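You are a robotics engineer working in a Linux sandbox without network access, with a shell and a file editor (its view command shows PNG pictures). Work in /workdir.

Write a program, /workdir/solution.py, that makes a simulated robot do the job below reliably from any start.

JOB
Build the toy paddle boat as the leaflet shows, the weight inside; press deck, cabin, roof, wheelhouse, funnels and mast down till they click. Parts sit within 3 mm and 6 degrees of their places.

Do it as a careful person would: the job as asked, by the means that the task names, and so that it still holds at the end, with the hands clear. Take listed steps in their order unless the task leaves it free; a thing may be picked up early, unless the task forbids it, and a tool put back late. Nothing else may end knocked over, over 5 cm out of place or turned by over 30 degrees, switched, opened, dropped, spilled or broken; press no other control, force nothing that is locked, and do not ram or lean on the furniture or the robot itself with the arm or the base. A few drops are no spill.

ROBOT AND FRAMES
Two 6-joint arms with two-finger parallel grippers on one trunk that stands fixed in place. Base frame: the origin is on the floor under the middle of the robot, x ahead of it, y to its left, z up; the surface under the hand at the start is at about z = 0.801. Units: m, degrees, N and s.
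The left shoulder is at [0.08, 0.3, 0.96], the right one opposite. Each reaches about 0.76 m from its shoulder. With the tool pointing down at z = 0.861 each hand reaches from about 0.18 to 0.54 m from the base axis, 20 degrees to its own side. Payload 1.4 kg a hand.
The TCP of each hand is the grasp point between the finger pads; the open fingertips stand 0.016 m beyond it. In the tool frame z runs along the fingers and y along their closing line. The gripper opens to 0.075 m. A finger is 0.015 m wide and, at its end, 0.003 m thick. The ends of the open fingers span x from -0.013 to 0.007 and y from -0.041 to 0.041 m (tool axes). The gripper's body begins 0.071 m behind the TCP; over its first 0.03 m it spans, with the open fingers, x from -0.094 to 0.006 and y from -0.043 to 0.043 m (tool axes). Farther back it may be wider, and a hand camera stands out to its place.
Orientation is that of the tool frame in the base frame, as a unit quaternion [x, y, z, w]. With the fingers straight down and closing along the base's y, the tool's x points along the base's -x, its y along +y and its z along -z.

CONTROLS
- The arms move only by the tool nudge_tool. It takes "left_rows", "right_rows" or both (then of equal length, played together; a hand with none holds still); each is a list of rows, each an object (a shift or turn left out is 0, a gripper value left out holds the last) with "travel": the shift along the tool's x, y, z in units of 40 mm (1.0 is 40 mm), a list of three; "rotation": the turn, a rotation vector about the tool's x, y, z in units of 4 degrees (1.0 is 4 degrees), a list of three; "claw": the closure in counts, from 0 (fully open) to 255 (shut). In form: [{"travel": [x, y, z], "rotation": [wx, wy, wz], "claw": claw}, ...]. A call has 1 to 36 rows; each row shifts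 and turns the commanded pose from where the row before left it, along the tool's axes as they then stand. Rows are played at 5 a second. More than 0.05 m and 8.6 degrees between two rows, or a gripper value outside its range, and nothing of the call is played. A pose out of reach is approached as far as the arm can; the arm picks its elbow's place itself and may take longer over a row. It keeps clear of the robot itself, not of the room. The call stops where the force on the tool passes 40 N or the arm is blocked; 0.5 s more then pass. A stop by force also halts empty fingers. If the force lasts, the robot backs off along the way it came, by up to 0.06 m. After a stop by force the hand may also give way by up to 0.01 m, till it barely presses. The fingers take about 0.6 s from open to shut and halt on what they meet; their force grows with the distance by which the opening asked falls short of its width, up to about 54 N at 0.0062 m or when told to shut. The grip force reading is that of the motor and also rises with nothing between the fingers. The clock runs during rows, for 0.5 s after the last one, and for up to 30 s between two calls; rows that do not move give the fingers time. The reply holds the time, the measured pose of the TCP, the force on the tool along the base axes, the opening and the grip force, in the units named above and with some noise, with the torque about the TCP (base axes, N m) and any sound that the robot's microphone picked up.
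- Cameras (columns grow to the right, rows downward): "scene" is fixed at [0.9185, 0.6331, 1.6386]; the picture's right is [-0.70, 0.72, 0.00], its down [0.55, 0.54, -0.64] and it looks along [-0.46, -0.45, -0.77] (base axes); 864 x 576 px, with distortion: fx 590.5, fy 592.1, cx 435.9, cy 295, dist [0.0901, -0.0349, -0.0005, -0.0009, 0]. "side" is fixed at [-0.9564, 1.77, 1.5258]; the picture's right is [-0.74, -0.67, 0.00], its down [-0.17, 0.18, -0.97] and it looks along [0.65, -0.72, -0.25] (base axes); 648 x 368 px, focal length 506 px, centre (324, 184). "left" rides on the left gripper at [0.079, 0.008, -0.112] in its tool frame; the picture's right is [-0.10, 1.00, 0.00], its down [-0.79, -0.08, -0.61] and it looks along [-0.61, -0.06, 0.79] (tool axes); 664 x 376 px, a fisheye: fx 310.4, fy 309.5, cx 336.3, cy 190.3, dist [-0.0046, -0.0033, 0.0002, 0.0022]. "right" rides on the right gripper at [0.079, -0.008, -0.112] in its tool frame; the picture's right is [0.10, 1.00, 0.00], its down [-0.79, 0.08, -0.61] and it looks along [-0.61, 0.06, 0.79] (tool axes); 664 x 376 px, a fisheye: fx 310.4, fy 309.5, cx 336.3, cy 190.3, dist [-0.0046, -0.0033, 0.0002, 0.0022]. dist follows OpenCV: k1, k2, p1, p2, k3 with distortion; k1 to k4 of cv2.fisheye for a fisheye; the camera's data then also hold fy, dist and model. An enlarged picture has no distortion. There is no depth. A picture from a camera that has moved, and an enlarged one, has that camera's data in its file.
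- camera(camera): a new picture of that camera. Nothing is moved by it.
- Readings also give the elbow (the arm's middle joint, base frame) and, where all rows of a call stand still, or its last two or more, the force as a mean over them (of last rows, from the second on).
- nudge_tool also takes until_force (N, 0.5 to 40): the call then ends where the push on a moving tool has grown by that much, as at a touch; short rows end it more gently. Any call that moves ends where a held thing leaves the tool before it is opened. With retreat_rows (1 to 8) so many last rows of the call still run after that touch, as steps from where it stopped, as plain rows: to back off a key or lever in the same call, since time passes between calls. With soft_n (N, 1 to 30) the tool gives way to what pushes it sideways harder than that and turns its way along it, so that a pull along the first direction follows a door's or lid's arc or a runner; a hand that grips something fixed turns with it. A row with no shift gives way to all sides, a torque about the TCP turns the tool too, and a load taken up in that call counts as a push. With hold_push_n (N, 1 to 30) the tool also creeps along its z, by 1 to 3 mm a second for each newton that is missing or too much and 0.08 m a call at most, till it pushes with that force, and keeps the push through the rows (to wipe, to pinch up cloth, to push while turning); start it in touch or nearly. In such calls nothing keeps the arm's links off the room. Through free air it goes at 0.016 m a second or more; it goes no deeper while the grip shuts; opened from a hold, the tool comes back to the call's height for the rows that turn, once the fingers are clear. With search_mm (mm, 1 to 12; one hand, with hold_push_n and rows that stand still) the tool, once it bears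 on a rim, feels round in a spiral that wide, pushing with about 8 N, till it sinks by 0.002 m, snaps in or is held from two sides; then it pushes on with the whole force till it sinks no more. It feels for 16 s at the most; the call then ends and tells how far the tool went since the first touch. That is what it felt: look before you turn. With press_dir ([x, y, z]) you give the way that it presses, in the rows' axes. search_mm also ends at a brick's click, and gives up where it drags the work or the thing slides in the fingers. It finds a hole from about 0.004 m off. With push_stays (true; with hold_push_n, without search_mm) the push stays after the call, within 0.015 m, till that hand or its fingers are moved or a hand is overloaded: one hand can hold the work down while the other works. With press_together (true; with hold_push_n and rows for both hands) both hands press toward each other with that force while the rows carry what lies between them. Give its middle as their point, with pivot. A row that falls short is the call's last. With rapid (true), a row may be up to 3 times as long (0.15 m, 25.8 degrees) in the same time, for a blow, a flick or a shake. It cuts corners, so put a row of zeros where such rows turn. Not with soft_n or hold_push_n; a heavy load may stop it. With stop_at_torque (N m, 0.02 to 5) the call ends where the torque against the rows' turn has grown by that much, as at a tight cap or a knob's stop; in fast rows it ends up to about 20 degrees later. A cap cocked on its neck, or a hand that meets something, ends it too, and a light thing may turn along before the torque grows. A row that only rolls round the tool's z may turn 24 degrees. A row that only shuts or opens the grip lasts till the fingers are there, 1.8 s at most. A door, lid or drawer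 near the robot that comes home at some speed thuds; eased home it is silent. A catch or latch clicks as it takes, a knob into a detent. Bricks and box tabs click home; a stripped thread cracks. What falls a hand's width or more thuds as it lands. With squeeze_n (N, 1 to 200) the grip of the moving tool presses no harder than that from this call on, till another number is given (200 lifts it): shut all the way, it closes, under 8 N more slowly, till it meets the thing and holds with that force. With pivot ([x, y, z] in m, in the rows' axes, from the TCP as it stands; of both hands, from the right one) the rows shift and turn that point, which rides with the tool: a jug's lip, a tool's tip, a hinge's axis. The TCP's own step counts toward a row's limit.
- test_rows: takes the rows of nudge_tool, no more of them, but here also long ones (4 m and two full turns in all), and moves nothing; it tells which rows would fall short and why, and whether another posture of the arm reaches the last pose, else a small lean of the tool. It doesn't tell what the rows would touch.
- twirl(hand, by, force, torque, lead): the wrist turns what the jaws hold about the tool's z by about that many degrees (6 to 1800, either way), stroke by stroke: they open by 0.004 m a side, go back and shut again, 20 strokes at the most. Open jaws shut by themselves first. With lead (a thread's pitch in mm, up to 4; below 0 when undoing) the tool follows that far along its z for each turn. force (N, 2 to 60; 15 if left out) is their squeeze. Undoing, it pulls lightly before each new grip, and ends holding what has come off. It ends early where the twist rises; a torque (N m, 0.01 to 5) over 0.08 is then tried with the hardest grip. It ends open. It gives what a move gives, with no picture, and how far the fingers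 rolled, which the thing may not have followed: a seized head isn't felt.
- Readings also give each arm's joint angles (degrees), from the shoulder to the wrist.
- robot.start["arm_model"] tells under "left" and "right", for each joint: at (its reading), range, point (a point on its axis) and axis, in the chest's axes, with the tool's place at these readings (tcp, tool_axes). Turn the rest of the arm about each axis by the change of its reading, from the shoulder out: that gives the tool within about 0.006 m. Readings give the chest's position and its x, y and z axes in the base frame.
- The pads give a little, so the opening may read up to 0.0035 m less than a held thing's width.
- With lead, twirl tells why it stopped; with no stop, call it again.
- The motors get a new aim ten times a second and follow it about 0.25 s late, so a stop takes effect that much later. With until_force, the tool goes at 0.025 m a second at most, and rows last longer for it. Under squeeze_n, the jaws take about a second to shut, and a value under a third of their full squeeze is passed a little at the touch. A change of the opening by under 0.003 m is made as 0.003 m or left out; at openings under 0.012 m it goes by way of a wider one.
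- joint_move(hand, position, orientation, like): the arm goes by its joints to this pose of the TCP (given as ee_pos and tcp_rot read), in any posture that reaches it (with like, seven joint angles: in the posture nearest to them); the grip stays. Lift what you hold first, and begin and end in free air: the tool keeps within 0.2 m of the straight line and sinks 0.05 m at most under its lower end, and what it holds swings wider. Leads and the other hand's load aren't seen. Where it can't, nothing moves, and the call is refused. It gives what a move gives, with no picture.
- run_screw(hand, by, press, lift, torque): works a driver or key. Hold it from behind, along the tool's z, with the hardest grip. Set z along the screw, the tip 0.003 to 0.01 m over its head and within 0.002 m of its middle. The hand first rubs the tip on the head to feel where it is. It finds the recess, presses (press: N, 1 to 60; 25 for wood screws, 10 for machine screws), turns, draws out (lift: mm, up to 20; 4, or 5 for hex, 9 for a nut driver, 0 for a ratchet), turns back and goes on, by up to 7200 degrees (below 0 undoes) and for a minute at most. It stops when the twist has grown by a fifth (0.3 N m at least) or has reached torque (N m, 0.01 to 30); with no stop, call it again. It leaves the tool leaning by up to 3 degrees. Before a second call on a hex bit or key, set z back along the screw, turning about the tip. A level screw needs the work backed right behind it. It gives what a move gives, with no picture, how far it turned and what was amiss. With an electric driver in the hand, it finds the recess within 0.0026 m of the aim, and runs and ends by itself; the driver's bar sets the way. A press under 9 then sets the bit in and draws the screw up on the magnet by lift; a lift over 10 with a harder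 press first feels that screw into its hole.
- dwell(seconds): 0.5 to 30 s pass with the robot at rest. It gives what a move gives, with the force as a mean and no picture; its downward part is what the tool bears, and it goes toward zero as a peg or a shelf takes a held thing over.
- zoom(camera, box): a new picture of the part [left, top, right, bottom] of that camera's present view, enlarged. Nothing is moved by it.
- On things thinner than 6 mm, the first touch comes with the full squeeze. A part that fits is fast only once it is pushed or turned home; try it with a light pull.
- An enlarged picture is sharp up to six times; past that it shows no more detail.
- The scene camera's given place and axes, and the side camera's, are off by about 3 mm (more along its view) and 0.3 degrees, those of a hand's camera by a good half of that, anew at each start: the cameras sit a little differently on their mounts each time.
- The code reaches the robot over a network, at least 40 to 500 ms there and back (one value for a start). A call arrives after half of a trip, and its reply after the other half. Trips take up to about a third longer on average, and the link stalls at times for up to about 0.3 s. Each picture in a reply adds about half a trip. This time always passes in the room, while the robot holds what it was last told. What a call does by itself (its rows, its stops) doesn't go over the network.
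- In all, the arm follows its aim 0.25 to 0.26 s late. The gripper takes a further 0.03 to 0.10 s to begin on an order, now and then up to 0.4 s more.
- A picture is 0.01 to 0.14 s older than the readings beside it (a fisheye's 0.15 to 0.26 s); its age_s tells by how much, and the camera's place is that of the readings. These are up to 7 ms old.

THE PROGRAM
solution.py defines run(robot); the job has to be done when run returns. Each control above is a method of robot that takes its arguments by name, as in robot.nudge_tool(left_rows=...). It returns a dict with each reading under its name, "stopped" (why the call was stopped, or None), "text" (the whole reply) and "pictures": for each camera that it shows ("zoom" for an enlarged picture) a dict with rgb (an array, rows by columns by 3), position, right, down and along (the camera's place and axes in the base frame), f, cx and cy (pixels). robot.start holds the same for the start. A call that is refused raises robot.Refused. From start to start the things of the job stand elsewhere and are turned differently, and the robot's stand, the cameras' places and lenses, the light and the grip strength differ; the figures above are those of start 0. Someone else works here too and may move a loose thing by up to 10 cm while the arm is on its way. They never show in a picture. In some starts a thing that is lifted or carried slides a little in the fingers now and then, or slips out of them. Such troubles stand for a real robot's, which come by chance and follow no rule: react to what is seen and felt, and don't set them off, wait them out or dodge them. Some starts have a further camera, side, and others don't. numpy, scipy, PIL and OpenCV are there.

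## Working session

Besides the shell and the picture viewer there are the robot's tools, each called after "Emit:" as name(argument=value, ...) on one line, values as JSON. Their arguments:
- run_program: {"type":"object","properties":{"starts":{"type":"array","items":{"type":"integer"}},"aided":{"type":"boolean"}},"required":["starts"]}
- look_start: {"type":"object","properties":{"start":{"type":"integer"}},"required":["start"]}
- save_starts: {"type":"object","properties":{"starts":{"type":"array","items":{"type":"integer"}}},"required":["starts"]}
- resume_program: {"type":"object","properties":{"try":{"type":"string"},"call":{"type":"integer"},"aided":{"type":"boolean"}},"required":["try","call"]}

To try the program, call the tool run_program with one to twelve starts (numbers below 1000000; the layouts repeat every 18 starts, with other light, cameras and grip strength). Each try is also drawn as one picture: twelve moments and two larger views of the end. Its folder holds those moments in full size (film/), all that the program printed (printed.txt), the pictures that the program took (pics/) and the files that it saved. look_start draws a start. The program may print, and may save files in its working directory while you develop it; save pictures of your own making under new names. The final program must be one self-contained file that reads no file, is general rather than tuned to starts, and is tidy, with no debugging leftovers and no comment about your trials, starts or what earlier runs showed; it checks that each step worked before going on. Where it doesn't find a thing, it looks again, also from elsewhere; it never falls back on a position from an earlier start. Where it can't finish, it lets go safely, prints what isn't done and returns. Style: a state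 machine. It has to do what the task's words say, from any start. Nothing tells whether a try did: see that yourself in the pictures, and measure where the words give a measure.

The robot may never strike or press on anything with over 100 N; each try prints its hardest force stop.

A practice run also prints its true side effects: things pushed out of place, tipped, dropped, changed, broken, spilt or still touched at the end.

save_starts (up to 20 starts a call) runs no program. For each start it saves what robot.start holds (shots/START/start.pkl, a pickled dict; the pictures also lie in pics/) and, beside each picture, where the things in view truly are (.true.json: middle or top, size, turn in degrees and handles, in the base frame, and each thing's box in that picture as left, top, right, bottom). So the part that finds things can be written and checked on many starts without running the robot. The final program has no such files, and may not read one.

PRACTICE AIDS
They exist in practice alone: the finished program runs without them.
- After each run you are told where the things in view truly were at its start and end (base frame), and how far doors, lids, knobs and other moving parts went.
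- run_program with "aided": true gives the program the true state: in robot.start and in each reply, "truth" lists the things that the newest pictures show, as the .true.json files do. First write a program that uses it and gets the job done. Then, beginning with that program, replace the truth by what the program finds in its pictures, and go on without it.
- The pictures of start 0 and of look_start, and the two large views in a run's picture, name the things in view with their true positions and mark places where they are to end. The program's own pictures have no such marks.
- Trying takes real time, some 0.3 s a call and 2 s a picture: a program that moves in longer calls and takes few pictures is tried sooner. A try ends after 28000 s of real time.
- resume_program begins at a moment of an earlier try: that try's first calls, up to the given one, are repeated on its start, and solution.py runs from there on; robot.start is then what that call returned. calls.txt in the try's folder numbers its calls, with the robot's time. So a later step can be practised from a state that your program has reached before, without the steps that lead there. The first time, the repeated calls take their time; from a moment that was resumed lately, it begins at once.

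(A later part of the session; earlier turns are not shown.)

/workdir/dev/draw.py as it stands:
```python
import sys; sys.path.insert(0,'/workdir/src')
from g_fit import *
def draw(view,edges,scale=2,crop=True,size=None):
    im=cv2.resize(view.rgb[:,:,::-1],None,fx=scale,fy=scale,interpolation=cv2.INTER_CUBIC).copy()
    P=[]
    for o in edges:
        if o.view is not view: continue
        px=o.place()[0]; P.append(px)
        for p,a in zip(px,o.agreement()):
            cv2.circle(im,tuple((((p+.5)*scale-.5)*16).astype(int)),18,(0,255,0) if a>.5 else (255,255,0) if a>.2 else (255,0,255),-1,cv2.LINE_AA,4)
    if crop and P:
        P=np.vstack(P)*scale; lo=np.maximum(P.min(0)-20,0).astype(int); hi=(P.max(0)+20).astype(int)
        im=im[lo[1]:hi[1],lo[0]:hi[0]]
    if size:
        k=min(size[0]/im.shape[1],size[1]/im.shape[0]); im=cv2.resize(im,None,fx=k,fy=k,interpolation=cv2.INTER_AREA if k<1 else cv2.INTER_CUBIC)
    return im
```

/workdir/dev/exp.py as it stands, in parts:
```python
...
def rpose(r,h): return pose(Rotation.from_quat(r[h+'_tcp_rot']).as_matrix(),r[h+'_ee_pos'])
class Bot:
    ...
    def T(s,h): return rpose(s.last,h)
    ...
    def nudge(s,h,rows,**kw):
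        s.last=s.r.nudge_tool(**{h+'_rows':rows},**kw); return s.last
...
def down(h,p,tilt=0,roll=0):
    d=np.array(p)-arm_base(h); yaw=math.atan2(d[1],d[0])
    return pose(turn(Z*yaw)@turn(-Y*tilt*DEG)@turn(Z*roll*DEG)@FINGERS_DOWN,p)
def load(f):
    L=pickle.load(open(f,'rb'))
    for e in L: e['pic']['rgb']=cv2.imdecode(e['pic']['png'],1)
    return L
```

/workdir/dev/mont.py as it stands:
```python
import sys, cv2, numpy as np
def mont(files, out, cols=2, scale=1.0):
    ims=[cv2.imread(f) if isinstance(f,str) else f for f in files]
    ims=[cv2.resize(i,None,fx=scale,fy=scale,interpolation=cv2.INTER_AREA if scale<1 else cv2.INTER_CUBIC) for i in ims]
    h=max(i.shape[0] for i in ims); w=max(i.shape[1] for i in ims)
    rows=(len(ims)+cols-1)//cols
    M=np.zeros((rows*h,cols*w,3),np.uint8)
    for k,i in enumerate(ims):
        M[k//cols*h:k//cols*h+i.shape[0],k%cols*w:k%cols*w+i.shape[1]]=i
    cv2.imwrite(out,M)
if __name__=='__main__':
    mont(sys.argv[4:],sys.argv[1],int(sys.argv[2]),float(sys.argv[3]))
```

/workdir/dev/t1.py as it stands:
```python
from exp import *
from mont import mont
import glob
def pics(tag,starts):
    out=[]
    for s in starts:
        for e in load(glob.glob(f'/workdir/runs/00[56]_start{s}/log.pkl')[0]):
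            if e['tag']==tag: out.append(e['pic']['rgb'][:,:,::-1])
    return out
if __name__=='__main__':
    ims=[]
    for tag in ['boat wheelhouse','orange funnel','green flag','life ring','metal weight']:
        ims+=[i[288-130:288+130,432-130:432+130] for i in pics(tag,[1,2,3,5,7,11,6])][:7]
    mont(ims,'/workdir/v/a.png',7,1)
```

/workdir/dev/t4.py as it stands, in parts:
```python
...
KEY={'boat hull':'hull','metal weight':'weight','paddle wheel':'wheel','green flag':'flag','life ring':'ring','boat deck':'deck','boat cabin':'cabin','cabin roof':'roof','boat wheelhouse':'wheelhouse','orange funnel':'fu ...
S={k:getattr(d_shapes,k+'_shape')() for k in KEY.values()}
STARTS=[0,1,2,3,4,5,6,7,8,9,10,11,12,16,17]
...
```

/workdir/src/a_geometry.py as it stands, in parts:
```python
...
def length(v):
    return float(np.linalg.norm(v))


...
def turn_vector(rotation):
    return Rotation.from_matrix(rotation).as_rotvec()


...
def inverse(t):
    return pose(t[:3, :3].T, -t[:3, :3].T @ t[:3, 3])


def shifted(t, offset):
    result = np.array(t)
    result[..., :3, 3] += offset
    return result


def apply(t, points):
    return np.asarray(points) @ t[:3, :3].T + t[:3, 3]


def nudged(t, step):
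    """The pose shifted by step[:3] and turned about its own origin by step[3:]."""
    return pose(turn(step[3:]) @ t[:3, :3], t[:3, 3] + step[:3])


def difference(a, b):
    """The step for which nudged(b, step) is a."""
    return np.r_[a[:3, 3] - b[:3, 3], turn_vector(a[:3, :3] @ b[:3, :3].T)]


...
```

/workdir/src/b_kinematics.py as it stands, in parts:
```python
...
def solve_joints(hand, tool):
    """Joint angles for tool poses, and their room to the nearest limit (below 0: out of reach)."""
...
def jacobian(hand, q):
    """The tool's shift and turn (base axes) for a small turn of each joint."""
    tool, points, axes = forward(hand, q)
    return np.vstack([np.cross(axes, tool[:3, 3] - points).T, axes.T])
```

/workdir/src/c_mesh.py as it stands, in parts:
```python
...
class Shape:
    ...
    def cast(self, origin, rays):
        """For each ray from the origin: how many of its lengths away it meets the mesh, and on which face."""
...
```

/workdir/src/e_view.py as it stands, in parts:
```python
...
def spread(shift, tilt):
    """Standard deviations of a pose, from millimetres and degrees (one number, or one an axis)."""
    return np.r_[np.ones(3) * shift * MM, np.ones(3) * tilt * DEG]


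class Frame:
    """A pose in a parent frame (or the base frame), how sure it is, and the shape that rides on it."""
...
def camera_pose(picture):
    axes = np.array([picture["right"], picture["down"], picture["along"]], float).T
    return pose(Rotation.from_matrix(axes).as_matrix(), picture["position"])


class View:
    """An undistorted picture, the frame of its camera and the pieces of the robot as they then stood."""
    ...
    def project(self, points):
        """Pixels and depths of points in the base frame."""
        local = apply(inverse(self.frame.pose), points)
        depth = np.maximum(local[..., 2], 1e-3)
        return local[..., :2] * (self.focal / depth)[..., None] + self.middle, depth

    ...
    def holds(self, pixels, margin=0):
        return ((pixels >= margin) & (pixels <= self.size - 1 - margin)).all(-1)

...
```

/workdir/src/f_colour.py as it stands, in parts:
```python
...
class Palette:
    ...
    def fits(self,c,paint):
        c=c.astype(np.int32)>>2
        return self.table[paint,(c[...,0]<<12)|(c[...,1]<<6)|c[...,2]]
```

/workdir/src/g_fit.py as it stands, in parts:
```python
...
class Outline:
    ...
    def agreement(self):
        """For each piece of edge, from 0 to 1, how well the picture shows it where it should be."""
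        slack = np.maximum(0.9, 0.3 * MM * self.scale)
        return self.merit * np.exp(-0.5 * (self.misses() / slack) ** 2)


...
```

```bash
cd /workdir
cd dev && cat > t10.py <<'EOF'
# register the survey hand pictures; gather colours
from t4 import *
F=pickle.load(open('/workdir/data/fits.pkl','rb')); pal=Palette(); rng=np.random.default_rng(0)
def score(e): 
    a=np.concatenate([o.agreement()[o.border] for o in e]+[np.zeros(5)]); return a.mean(),len(a)
for s in STARTS[int(sys.argv[1])::2]:
  L=load(glob.glob(f'/workdir/runs/00[56]_start{s}/log.pkl')[0])
  B=[Frame(p['pose'],shape=S[p['k']]) for p in F[s]['parts'] if p['q']>.2 or (p['k']=='weight' and s!=17)]
  OUT=[]; last={}
  for i,e in enumerate(L):
    if e['tag']!='survey': continue
    h=e['cam']; T=rpose(e['read'],h); C=camera_pose(e['pic']); mount=inverse(T)@C
    hand=Frame(T,sigma=spread(8,3)); cam=Frame(mount,hand); v=View(e['pic'],cam,pal)
    best=(-1,)
    for k in range(10):
        hand.local=T@last[h] if (h in last and k==0) else nudged(T,rng.normal(size=6)*spread(5,2)*(k>1))
        ed,cov=fit([v],B,[hand],B,(20,14,8,4,2,1,.5)); sc=score(ed)
        if sc[0]>best[0]: best=(sc[0],sc[1],hand.local,cov,k)
        if sc[0]>.4: last[h]=inverse(T)@hand.local; break
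    hand.local=best[2]
    px=np.stack(np.meshgrid(np.arange(0,664,3),np.arange(0,400,3)),-1); _,paint=v.cast(px.reshape(-1,2),B); paint=paint.reshape(px.shape[:2]).astype(np.uint8)
    ok=cv2.erode(paint,None)==cv2.dilate(paint,None)
    col=cv2.blur(v.rgb,(3,3))[px[...,1],px[...,0]]
    OUT.append(dict(i=i,h=h,T=T,true=best[2],cov=best[3],sc=best[0],mount=mount,col=col[ok],paint=paint[ok],px=px[ok]))
  print(s,' '.join('%s%.2f %s'%(o['h'][0],o['sc'],np.median(o['col'][o['paint']==MAT],0).astype(int)) for o in OUT))
  pickle.dump(OUT,open(f'/workdir/data/surv{s}.pkl','wb'))
EOF
python t10.py 0 & python t10.py 1; wait
python - <<'EOF'
from t1 import *
ims=[]
for s in [0,1,2,4,6,8,9,10,11,12,16,17]:
    ims.append(pics('survey',[s])[2+s%2])
mont(ims,'/workdir/v/a.png',4,.55)
EOF
```

```text
1 l0.55 [ 86 113 123] r0.53 [65 87 95] l0.49 [71 92 99] r0.54 [65 87 94] l0.43 [ 78 101 107] r0.47 [57 76 82]
3 l0.66 [70 83 80] r0.58 [61 74 72] l0.51 [68 81 78] r0.51 [60 73 71] l0.48 [58 68 65] r0.44 [53 65 63]
5 l0.62 [100 123 122] r0.62 [72 92 94] l0.67 [ 82 101 100] r0.57 [61 78 79] l0.55 [70 85 83] r0.55 [61 78 80]
7 l0.57 [ 82 102 105] r0.47 [77 95 98] l0.52 [68 84 86] r0.48 [72 89 92] l0.36 [71 86 86] r0.40 [52 63 63]
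9 l0.44 [81 98 99] r0.55 [72 87 87] l0.57 [ 84 101 102] r0.62 [66 79 79] l0.41 [60 70 68] r0.53 [57 68 67]
11 l0.49 [ 93 118 120] r0.59 [73 87 86] l0.45 [ 89 112 114] r0.52 [65 77 76] l0.36 [76 95 96] r0.38 [68 80 78]
16 l0.66 [76 92 93] r0.58 [58 71 71] l0.67 [79 96 98] r0.63 [61 75 75] l0.59 [69 83 84] r0.60 [60 72 72]
0 l0.45 [ 80 100 106] r0.53 [ 93 112 111] l0.48 [79 97 99] r0.54 [ 88 105 105] l0.34 [ 90 112 117] r0.40 [59 67 63]
2 l0.67 [108 133 130] r0.69 [103 121 120] l0.46 [ 96 118 110] r0.68 [ 92 107 104] l0.64 [ 94 116 105] r0.72 [ 97 113 106]
4 l0.86 [78 97 87] r0.53 [ 87 105 107] l0.59 [71 88 79] r0.50 [71 85 83] l0.57 [64 78 71] r0.46 [68 81 80]
6 l0.60 [ 99 119 115] r0.62 [77 95 94] l0.63 [ 98 118 114] r0.59 [101 124 123] l0.60 [ 90 109 105] r0.63 [80 97 97]
8 l0.40 [73 90 97] r0.45 [72 92 97] l0.44 [61 75 80] r0.49 [62 78 82] l0.31 [66 80 86] r0.36 [47 58 58]
10 l0.61 [ 95 118 119] r0.60 [ 87 110 111] l0.58 [ 83 103 103] r0.60 [78 96 95] l0.46 [72 88 88] r0.54 [73 91 90]
12 l0.64 [ 89 109  99] r0.59 [79 95 93] l0.57 [ 89 109  99] r0.63 [74 89 87] l0.46 [ 82 100  92] r0.49 [68 81 79]
17 l0.50 [ 88 108 108] r0.57 [ 86 103 105] l0.50 [ 91 112 112] r0.52 [77 92 94] l0.40 [70 85 85] r0.40 [72 85 86]
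```

View /workdir/v/a.png

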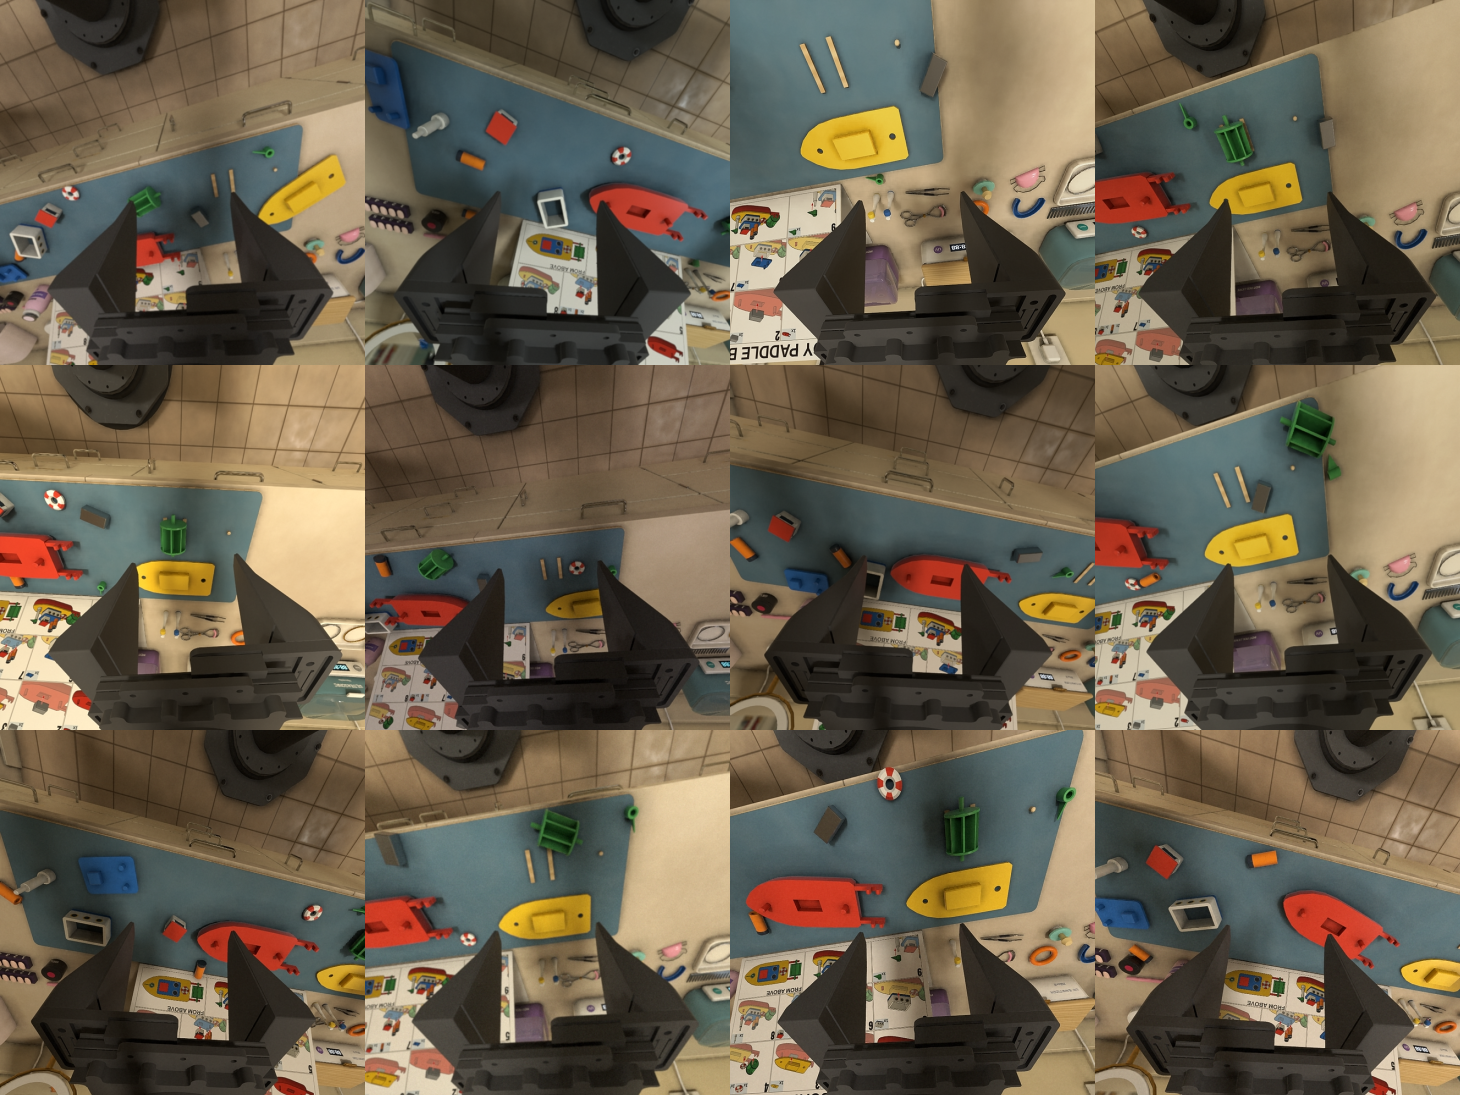

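```bash
cd /workdir/dev && cat > t11.py <<'EOF'
from t4 import *
def feat(c):
    l=np.log(c+8.); return np.stack([l[...,0]-l[...,1],l[...,2]-l[...,1],l.max(-1)],-1)
def samples(norm=True):
    C=[];P=[]
    for s in STARTS:
        for o in pickle.load(open(f'/workdir/data/surv{s}.pkl','rb')):
            k=o['px'][:,1]<335; c=o['col'][k].astype(float); p=o['paint'][k]
            m=np.median(c[p==MAT],0)
            if norm: c=c*np.array([76,92,92])/m
            keep=np.random.rand(len(p))<np.where(p==OTHER,.03,np.where(p==MAT,.1,1))
            C.append(c[keep]);P.append(p[keep])
    return np.vstack(C),np.concatenate(P)
if __name__=='__main__':
    cols=[(0,0,255),(0,128,255),(0,220,220),(0,180,0),(255,80,0),(255,255,255),(120,0,90),(255,0,255),(200,200,0),(0,0,0),(90,90,90)]
    ims=[]
    for norm,ax,lim in ((1,(0,1),(-1.6,1.9,-1.9,.9)),(0,(0,1),(-.5,.4,-.6,.3)),(1,(0,1),(-.5,.4,-.6,.3)),(1,(0,2),(-.5,.4,2.5,5.8))):
        C,P=samples(norm); f=feat(C); im=np.full((400,400,3),30,np.uint8)
        for k in (10,8,0,1,2,3,4,5,6,7):
            g=f[P==k]; g=g[np.random.permutation(len(g))[:3000]]
            u=((g[:,ax[0]]-lim[0])/(lim[1]-lim[0])*400).astype(int).clip(0,399); v=((g[:,ax[1]]-lim[2])/(lim[3]-lim[2])*400).astype(int).clip(0,399); im[399-v,u]=cols[k]
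        ims.append(im)
    print(np.bincount(P)); mont(ims,'/workdir/v/a.png',4)
EOF
python t11.py
```

```text
[28280  2013  8079  7593  6187  4882   274  3277 46008     0 49127]
```

View /workdir/v/a.png

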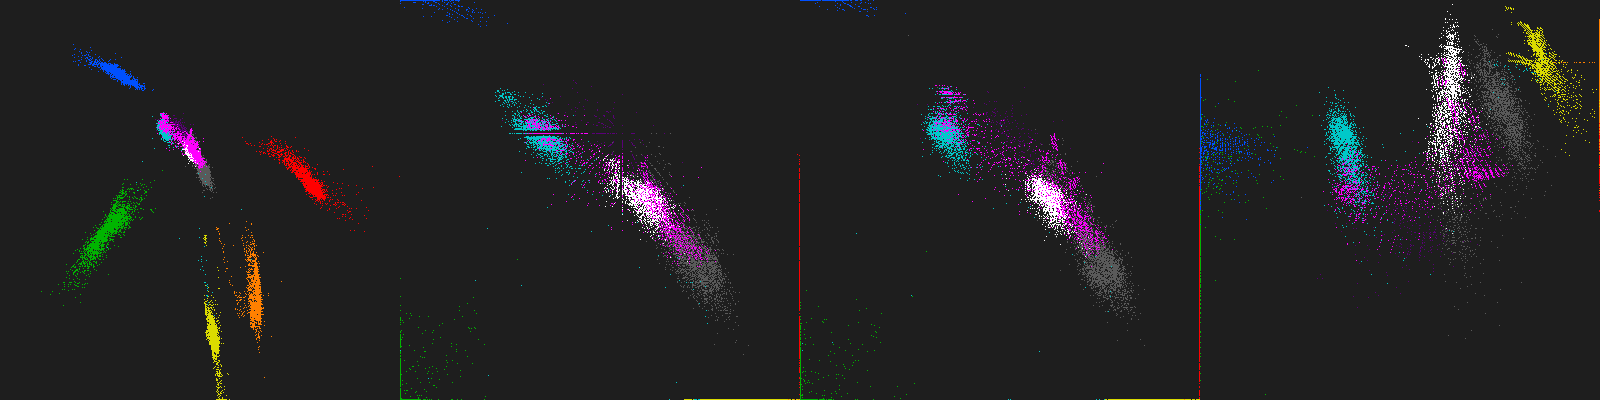

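```bash
cd /workdir && cat > solution.py <<'EOF'
import sys; sys.path.insert(0,'/workdir/dev')
from exp import *
def run(robot):
    sys.stdout=open('out.txt','w')
    b=Bot(robot); h='right'; cmd=[None]; D=[]
    def jm(T):
        b.last=robot.joint_move(hand=h,position=list(T[:3,3]),orientation=list(Rotation.from_matrix(T[:3,:3]).as_quat())); cmd[0]=T
    def play(Ps,tag,**kw):
        rows=[]
        for P in Ps:
            d=inverse(cmd[0])@P; cmd[0]=P
            rows.append({'travel':list(d[:3,3]/.04),'rotation':list(turn_vector(d[:3,:3])/DEG/4)})
        b.nudge(h,rows,**kw); q=solve_joints(h,b.T(h))[0]; lag=q-solve_joints(h,cmd[0])[0]
        w=np.r_[b.last.get(h+'_mean force',b.last[h+'_force']),b.last[h+'_moment']]
        print(tag,'%.1f'%b.last['clock'],'lag',np.degrees(lag).round(1),'tau',(jacobian(h,q).T@w).round(1),'F',w[:3],'at',(difference(b.T(h),T)/np.r_[[MM]*3,[DEG]*3]).round(1),b.last['stopped'] or '')
        if tag=='pos': D.append((lag,jacobian(h,q).T@w))
        return w
    b.nudge(h,[{'claw':255,'travel':[0,0,-1]}])
    for tilt,roll in ((0,0),(35,0),(25,70)):
        T=down(h,[.42,-.32,.81+.016],tilt,roll)
        if roll: T=nudged(T,np.r_[0,0,0,25*DEG,0,0])
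        jm(shifted(T,Z*.04))
        for z in (20,5,-5,-10,-15,-20,-30,-40):
            w=play([shifted(T,Z*z*MM)]*3,'pos')
            if length(w[:3])>24: break
        play([shifted(T,Z*.003)]*3,'up')
        play([cmd[0]]*10,'push',hold_push_n=25,press_dir=list(-T[2,:3])); print([l for l in b.last['text'].split('\n') if not l.startswith(('left_','right_','chest','clock'))])
        play([cmd[0]]*3,'after')
        play([shifted(T,Z*.04)]*3,'up')
    D=np.array(D); print('k',(D[:,0]*D[:,1]).sum(0)/(D[:,0]**2).sum(0))
    sys.stdout.flush()
EOF
```

```text
(no output)
```

Emit:
run_program(starts=[3,21], aided=true)

```text
start 3: the program ran to its end; ended at 50 s after 38 calls; force stops 0; side effects: none; picture: runs/009_start3/film.png
truly, at the start (base frame, m): boat hull middle [0.411, -0.018, 0.837], turned -88.0 degrees; metal weight middle [0.321, 0.042, 0.82], turned -179.0 degrees; paddle wheel middle [0.35, 0.266, 0.831], turned -88.0 degrees; green flag middle [0.405, 0.14, 0.818], turned -126.0 degrees; life ring middle [0.302, 0.11, 0.814], turned -32.0 degrees; boat deck middle [0.45, 0.263, 0.819], turned -88.0 degrees; boat cabin middle [0.478, -0.203, 0.826], turned -88.0 degrees; cabin roof middle [0.506, -0.436, 0.823], turned 113.0 degrees; boat wheelhouse middle [0.409, -0.257, 0.824], turned 4.0 degrees; orange funnel middle [0.38, -0.434, 0.819], turned 85.0 degrees; orange funnel middle [0.497, -0.128, 0.819], turned -80.0 degrees; boat mast middle [0.38, -0.391, 0.85], turned -88.0 degrees; spare toothbrush head middle [0.561, 0.286, 0.839], turned -88.0 degrees; spare toothbrush head middle [0.562, 0.256, 0.839], turned -88.0 degrees; tweezers middle [0.568, 0.362, 0.804], turned -8.0 degrees; dabber dish middle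 [0.593, -0.298, 0.892], slid to -0.0 (shut 0.0, open 0.004)
truly, at the end (base frame, m): boat hull middle [0.411, -0.018, 0.837], turned -88.0 degrees; metal weight middle [0.321, 0.041, 0.82], turned -179.0 degrees; paddle wheel middle [0.35, 0.266, 0.831], turned -88.0 degrees; green flag middle [0.405, 0.14, 0.818], turned -126.0 degrees; life ring middle [0.302, 0.11, 0.814], turned -32.0 degrees; boat deck middle [0.45, 0.263, 0.819], turned -88.0 degrees; boat cabin middle [0.479, -0.203, 0.826], turned -88.0 degrees; cabin roof middle [0.507, -0.436, 0.823], turned 113.0 degrees; boat wheelhouse middle [0.41, -0.257, 0.824], turned 4.0 degrees; orange funnel middle [0.381, -0.434, 0.819], turned 44.0 degrees; orange funnel middle [0.498, -0.128, 0.819], turned -39.0 degrees; boat mast middle [0.381, -0.391, 0.85], turned -88.0 degrees; spare toothbrush head middle [0.561, 0.286, 0.839], turned -88.0 degrees; spare toothbrush head middle [0.562, 0.256, 0.839], turned -88.0 degrees; polish remover dabber middle [0.593, -0.298, 0.843], turned -88.0 degrees; dabber dish middle [0.593, -0.298, 0.892], slid to -0.0 (shut 0.0, open 0.004)
truly, parts that move: dabber dish slides from 0 (shut) to 4 (open) mm: -0 at the start, -0 to -0 on the way, -0 at the end

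start 21: the program ran to its end; ended at 57 s after 38 calls; force stops 0; side effects: none; picture: runs/009_start21/film.png
truly, at the start (base frame, m): boat hull middle [0.411, -0.018, 0.842], turned -88.0 degrees; metal weight middle [0.321, 0.042, 0.826], turned -179.0 degrees; paddle wheel middle [0.35, 0.266, 0.837], turned -88.0 degrees; green flag middle [0.405, 0.14, 0.823], turned -126.0 degrees; life ring middle [0.302, 0.11, 0.82], turned -32.0 degrees; boat deck middle [0.45, 0.263, 0.824], turned -88.0 degrees; boat cabin middle [0.478, -0.203, 0.832], turned -88.0 degrees; cabin roof middle [0.506, -0.436, 0.829], turned 113.0 degrees; boat wheelhouse middle [0.409, -0.257, 0.83], turned 4.0 degrees; orange funnel middle [0.38, -0.434, 0.824], turned 85.0 degrees; orange funnel middle [0.497, -0.128, 0.824], turned -80.0 degrees; boat mast middle [0.38, -0.391, 0.855], turned -88.0 degrees; spare toothbrush head middle [0.561, 0.286, 0.845], turned -88.0 degrees; spare toothbrush head middle [0.562, 0.256, 0.845], turned -88.0 degrees; tweezers middle [0.568, 0.362, 0.81], turned -8.0 degrees; dabber dish middle [0.593, -0.298, 0.897], slid to -0.0 (shut 0.0, open 0.004)
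truly, at the end (base frame, m): boat hull middle [0.412, -0.018, 0.842], turned -88.0 degrees; metal weight middle [0.321, 0.041, 0.826], turned -179.0 degrees; paddle wheel middle [0.35, 0.266, 0.837], turned -88.0 degrees; green flag middle [0.405, 0.14, 0.823], turned -126.0 degrees; life ring middle [0.302, 0.11, 0.82], turned -32.0 degrees; boat deck middle [0.451, 0.263, 0.824], turned -88.0 degrees; boat cabin middle [0.479, -0.203, 0.832], turned -88.0 degrees; cabin roof middle [0.507, -0.436, 0.829], turned 113.0 degrees; boat wheelhouse middle [0.41, -0.257, 0.83], turned 4.0 degrees; orange funnel middle [0.381, -0.434, 0.824], turned 45.0 degrees; orange funnel middle [0.498, -0.128, 0.824], turned -39.0 degrees; boat mast middle [0.381, -0.391, 0.855], turned -88.0 degrees; spare toothbrush head middle [0.561, 0.286, 0.845], turned -88.0 degrees; spare toothbrush head middle [0.562, 0.256, 0.845], turned -88.0 degrees; polish remover dabber middle [0.593, -0.298, 0.848], turned -88.0 degrees; dabber dish middle [0.593, -0.298, 0.897], slid to -0.0 (shut 0.0, open 0.004)
truly, parts that move: dabber dish slides from 0 (shut) to 4 (open) mm: -0 at the start, -0 to -0 on the way, -0 at the end
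```

```bash
cd /workdir/runs; cat 009_start3/out.txt | tr -s ' '; tail -1 009_start21/out.txt
```

```text
pos 3.5 lag [ 0.1 0. -0.6 0.8 -0.1 0.1] tau [ 0.1 -0.3 -0.2 0. 0. -0. ] F [0. 0.25 0.76] at [ 0.1 0.2 22.4 -0.1 0.2 0.2] 
pos 4.7 lag [ 0.1 -0.1 -0.5 0.6 -0.1 -0. ] tau [-0. -0.3 -0.6 -0.3 0. -0. ] F [ 1.52 -0.13 0.5 ] at [ 0.7 0.3 7.5 -0.1 0. 0.1] 
pos 5.9 lag [ 0.1 -0.3 -0.6 0.8 -0.1 -0. ] tau [-0.1 -1.7 -1. 0.1 -0. 0. ] F [ 0.39 -0.28 4.61] at [ 1.2 0.3 -0.5 -0.1 -0.1 0.1] 
pos 7.1 lag [ 0.1 -0.8 -1. 1.7 -0.1 -0. ] tau [-0.2 -2.1 -1.4 0. -0.1 0.1] F [ 0.88 -0.63 5.76] at [ 1.1 0.2 -0.6 -0.1 -0.1 0.1] 
pos 8.3 lag [ 0.1 -1.3 -1.5 2.6 -0.1 -0. ] tau [ 0.1 -2.5 -1.1 0.5 0.1 0. ] F [-0.76 0.33 7.55] at [ 1.2 0.2 -0.7 -0.1 -0.1 0.1] 
pos 9.5 lag [ 0.1 -1.8 -1.9 3.5 -0.1 -0. ] tau [-0.1 -3.7 -1.9 0.5 -0.1 0. ] F [-0.3 -0.37 10.92] at [ 1.2 0.4 -0.7 -0.1 -0.1 0.1] 
pos 10.7 lag [ 0.1 -2.9 -2.5 5.3 -0.1 0. ] tau [ 0.3 -5.9 -3.3 0.7 0.1 -0. ] F [ 0.33 0.64 17.18] at [ 1.1 0. -0.9 -0.1 -0.1 0.1] 
pos 11.9 lag [ 0. -4. -3.2 7. -0.1 0.1] tau [ 0. -7.3 -3.8 1.1 0. -0. ] F [-0.51 0.1 21.49] at [ 1.2 -0.3 -1. -0.1 -0.1 0.1] 
up 13.1 lag [ 0.1 0.3 0.1 0.7 -0.1 -0. ] tau [ 0. 0.2 0.1 0. -0. 0. ] F [-0.08 0.01 -0.33] at [-4.2 0.5 1.4 -0.1 1.1 0.1] 
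push 15.7 lag [ 0. 0.2 0.6 -0.7 -0.1 0. ] tau [-0. -4.9 -2.7 0.6 -0. 0. ] F [ 0.07 -0.14 14.57] at [-1.2 0. -0.7 -0.1 0.1 0.1] 
["right joints allow a turn about the tool's z of: [120.0, -120.0]"]
after 16.9 lag [ 0. 0.2 0.6 -0.7 -0.1 0. ] tau [-0.1 -7. -3.6 1.1 -0. -0. ] F [-0.6 -0.08 20.92] at [-1.2 0. -0.7 -0.1 0.1 0.1] 
up 18.1 lag [ 0.1 3.1 4.7 -7.7 -0.1 -0.1] tau [ 0.3 -0.5 -0.4 0. 0.1 -0. ] F [0.4 0.73 1.56] at [-1.1 0.2 -0.2 -0.1 0.1 -0. ] 
pos 20.6 lag [ 0.2 -0.3 -0.5 0.7 -0.3 -0. ] tau [ 0. -0.3 -0.3 -0.1 0. -0.1] F [0.33 0.16 0.77] at [ 0.9 0.2 23. -0.2 -0.1 -0. ] 
pos 21.9 lag [ 0.1 -0.3 -0.3 0.5 -0.2 0. ] tau [ 0. -0.4 -0.4 -0.2 0. -0. ] F [ 0.37 -0.02 1.07] at [ 0.6 0. 7.1 -0.2 -0.1 -0. ] 
pos 23.1 lag [ 0. -0.3 -0.3 0.5 -0. 0.2] tau [ 0.1 -0.3 -0.5 -0.2 0.1 -0. ] F [0.73 0.18 0.8 ] at [ 0.6 -0.1 -2.9 -0.1 -0.1 0.1] 
pos 24.3 lag [ 0.1 -0.2 -0.4 0.7 -0.1 0.1] tau [ 0. -0.3 -0.3 -0.1 -0. 0. ] F [0.21 0.03 0.91] at [ 0.7 0.1 -8.1 -0.1 0.1 0.1] 
pos 25.5 lag [ 0.1 -0.5 -0.6 1.1 -0.1 0.1] tau [-0.2 -1.7 -0.5 0. -0.1 0. ] F [-3.05 -0.53 6.03] at [ 1.5 0. -10.9 -0.1 -0.1 0.1] 
pos 26.7 lag [ 0.1 -1.5 -0.9 2.1 -0.2 0.1] tau [-0.1 -3. -0.6 0.3 -0. 0. ] F [-6.45 0.05 11.43] at [ 1.6 -0.2 -11. -0.2 -0.2 0.1] 
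pos 27.9 lag [-0. -3.5 -0.8 3.6 -0.1 0.2] tau [ 0.2 -6. -0.9 0.6 0.1 -0. ] F [-14.19 1.5 23.49] at [ 1.6 -0.6 -11.5 -0.3 -0.8 0.1] 
up 29.2 lag [-0. 0.5 0.5 0.1 -0.1 0.1] tau [0. 0.7 0.6 0.2 0. 0. ] F [-0.05 0.11 -1.84] at [-5.2 -0.2 -3. -0.1 1.1 0. ] 
push 31.8 lag [ 0. 2.4 1.8 -5. -0.2 0.1] tau [-0. -4.2 -0.6 0.5 -0. 0. ] F [-9.92 0.43 16.67] at [ 0.9 -0.4 -11.3 -0.2 -0.8 -0. ] 
["right joints allow a turn about the tool's z of: [120.0, -120.0]"]
after 33.0 lag [ 0. 2.4 1.8 -5. -0.2 0.1] tau [ 0.2 -5.9 -0.8 0.7 0. 0. ] F [-14.12 1.18 23.42] at [ 1. -0.4 -11.3 -0.2 -0.8 -0. ] 
up 34.2 lag [ 0.1 5.8 4.4 -9. -0.1 0. ] tau [-0.1 0.6 0.6 0.2 -0. -0. ] F [-0.34 -0.3 -1.55] at [-5.3 0.3 -1.4 -0.1 1.1 0. ] 
pos 36.6 lag [ 0.1 -0.5 0. 0.3 -0.2 0. ] tau [-0.1 -0.2 -0.2 -0.1 -0. 0. ] F [-0.02 -0.24 0.69] at [-0.3 0.1 22.3 -0.3 -0.2 0. ] 
pos 37.8 lag [ 0.1 -0.4 0.1 0.2 -0.3 -0. ] tau [-0.1 -0.2 -0.2 -0.1 -0. 0. ] F [ 0.04 -0.25 0.6 ] at [-0.5 -0.1 6.4 -0.3 -0. -0. ] 
pos 39.0 lag [ 0.2 -0.4 0. 0.5 -0.3 -0. ] tau [-0. -0.3 0. 0.1 0. -0. ] F [-0.87 -0.01 1.16] at [-1. 0.2 -3.4 -0.3 0.1 0. ] 
pos 40.2 lag [ 0.1 -0.4 -0.1 0.3 -0.2 0. ] tau [ 0.1 -0.2 -0.1 -0. 0. -0. ] F [0.05 0.17 0.58] at [ 0.3 -0.1 -7.8 -0.3 -0.2 0. ] 
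pos 41.5 lag [ 0. -1.2 -0.4 1.3 -0.1 0.1] tau [-0.2 -2.3 -0.7 0.2 0.1 -0. ] F [-4.14 -0.24 8.29] at [ 0.5 -0.4 -8.1 -0.2 -0.3 0. ] 
pos 42.7 lag [ 0.1 -2.1 -0.6 2.2 -0.2 -0.1] tau [-0.5 -3.6 -1. 0.4 0.1 -0.1] F [-6.99 -1.07 13.43] at [ 0.6 -0.1 -8.2 -0.2 -0.4 -0.1] 
pos 43.9 lag [-0.4 -3.7 -0.8 3.6 1. -0.6] tau [-0.9 -5.8 -1.2 0.9 0.3 -0.2] F [-12.23 -2.09 22.03] at [ 0.9 0.4 -9.1 1. -0.8 -0.5] 
up 45.1 lag [-0.4 0.3 0.8 -0.2 1. -0.3] tau [-0.2 0.4 0.3 0. -0.1 -0. ] F [ 0.16 -0.49 -1.44] at [-5.5 1.5 -1.6 1.2 0.9 -0.2] 
push 47.7 lag [-0.6 1.7 2. -4.8 1.4 -0.8] tau [-0.7 -4.5 -1.3 0.5 0.2 -0.1] F [-8.31 -1.64 16.65] at [ 0.7 0.4 -9.3 1.4 -0.9 -0.7] 
["right joints allow a turn about the tool's z of: [190.0, -50.0]"]
after 48.9 lag [-0.6 1.7 2. -4.8 1.4 -0.8] tau [-0.9 -6.5 -1.6 0.8 0.4 -0.2] F [-12.74 -1.75 24.33] at [ 0.7 0.4 -9.3 1.4 -0.9 -0.7] 
up 50.1 lag [-0.2 5.6 4.8 -9.1 0.7 -0.2] tau [-0. 0.5 0.6 0.2 -0. -0.1] F [-0.47 -0.07 -1.4 ] at [-6.3 2. -3.9 0.9 1.2 -0. ] 
k [ 43.19 102.92 66.51 8.48 7.55 9.84]
k [67.19 92.78 83.12  9.45 15.35  5.3 ]
```

```bash
cd /workdir
cd dev && cat > t12.py <<'EOF'
from t4 import *
F=pickle.load(open('/workdir/data/fits.pkl','rb'))
k=1.4; xs=np.arange(300,-150,-1/k); ys=np.arange(560,-560,-1/k); A=[]
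P=np.stack(np.broadcast_arrays(xs[:,None],ys[None],0.),-1)*MM
for s in STARTS:
    L=load(glob.glob(f'/workdir/runs/00[56]_start{s}/log.pkl')[0]); bd=[p for p in F[s]['parts'] if p['k']=='board'][0]['pose']
    for o in pickle.load(open(f'/workdir/data/surv{s}.pkl','rb')):
        v=View(L[o['i']]['pic'],Frame(o['true']@o['mount']),None); px=v.project(apply(bd,P))[0]
        im=cv2.remap(v.rgb[:,:,::-1],px.astype(np.float32),None,cv2.INTER_LINEAR).astype(np.float16)
        ok=v.holds(px)&((px[...,1]<350)|((px[...,1]<510)&(abs(px[...,0]-332)<80)))
        im[~ok]=np.nan; A.append(im)
import warnings; warnings.simplefilter('ignore')
im=np.vstack([np.nan_to_num(np.nanmedian(np.array([a[i:i+40] for a in A],np.float32),0)) for i in range(0,len(xs),40)]).astype(np.uint8)
for x in range(-100,300,50): r=int((300-x)*k); cv2.line(im,(0,r),(1999,r),(0,120,0)); cv2.putText(im,str(x),(0,r),0,.5,(0,0,255))
for y in range(-500,550,50): c=int((560-y)*k); cv2.line(im,(c,0),(c,1999),(0,120,0)); cv2.putText(im,str(y),(c,620),0,.5,(0,0,255))
cv2.imwrite('/workdir/v/a.png',im)
import json
for t in L[0]['truth']:
    if t['name'] not in KEY: print(t['name'],(apply(inverse(bd),t['centre'])/MM).round(),t.get('size'))
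EOF
python t12.py
```

```text
dabber dish [ 177. -286.   84.] None
polish remover dabber [ 177. -286.   36.] [0.054, 0.054, 0.083]
gel pot lid [ 177. -395.   21.] [0.043, 0.043, 0.009]
```

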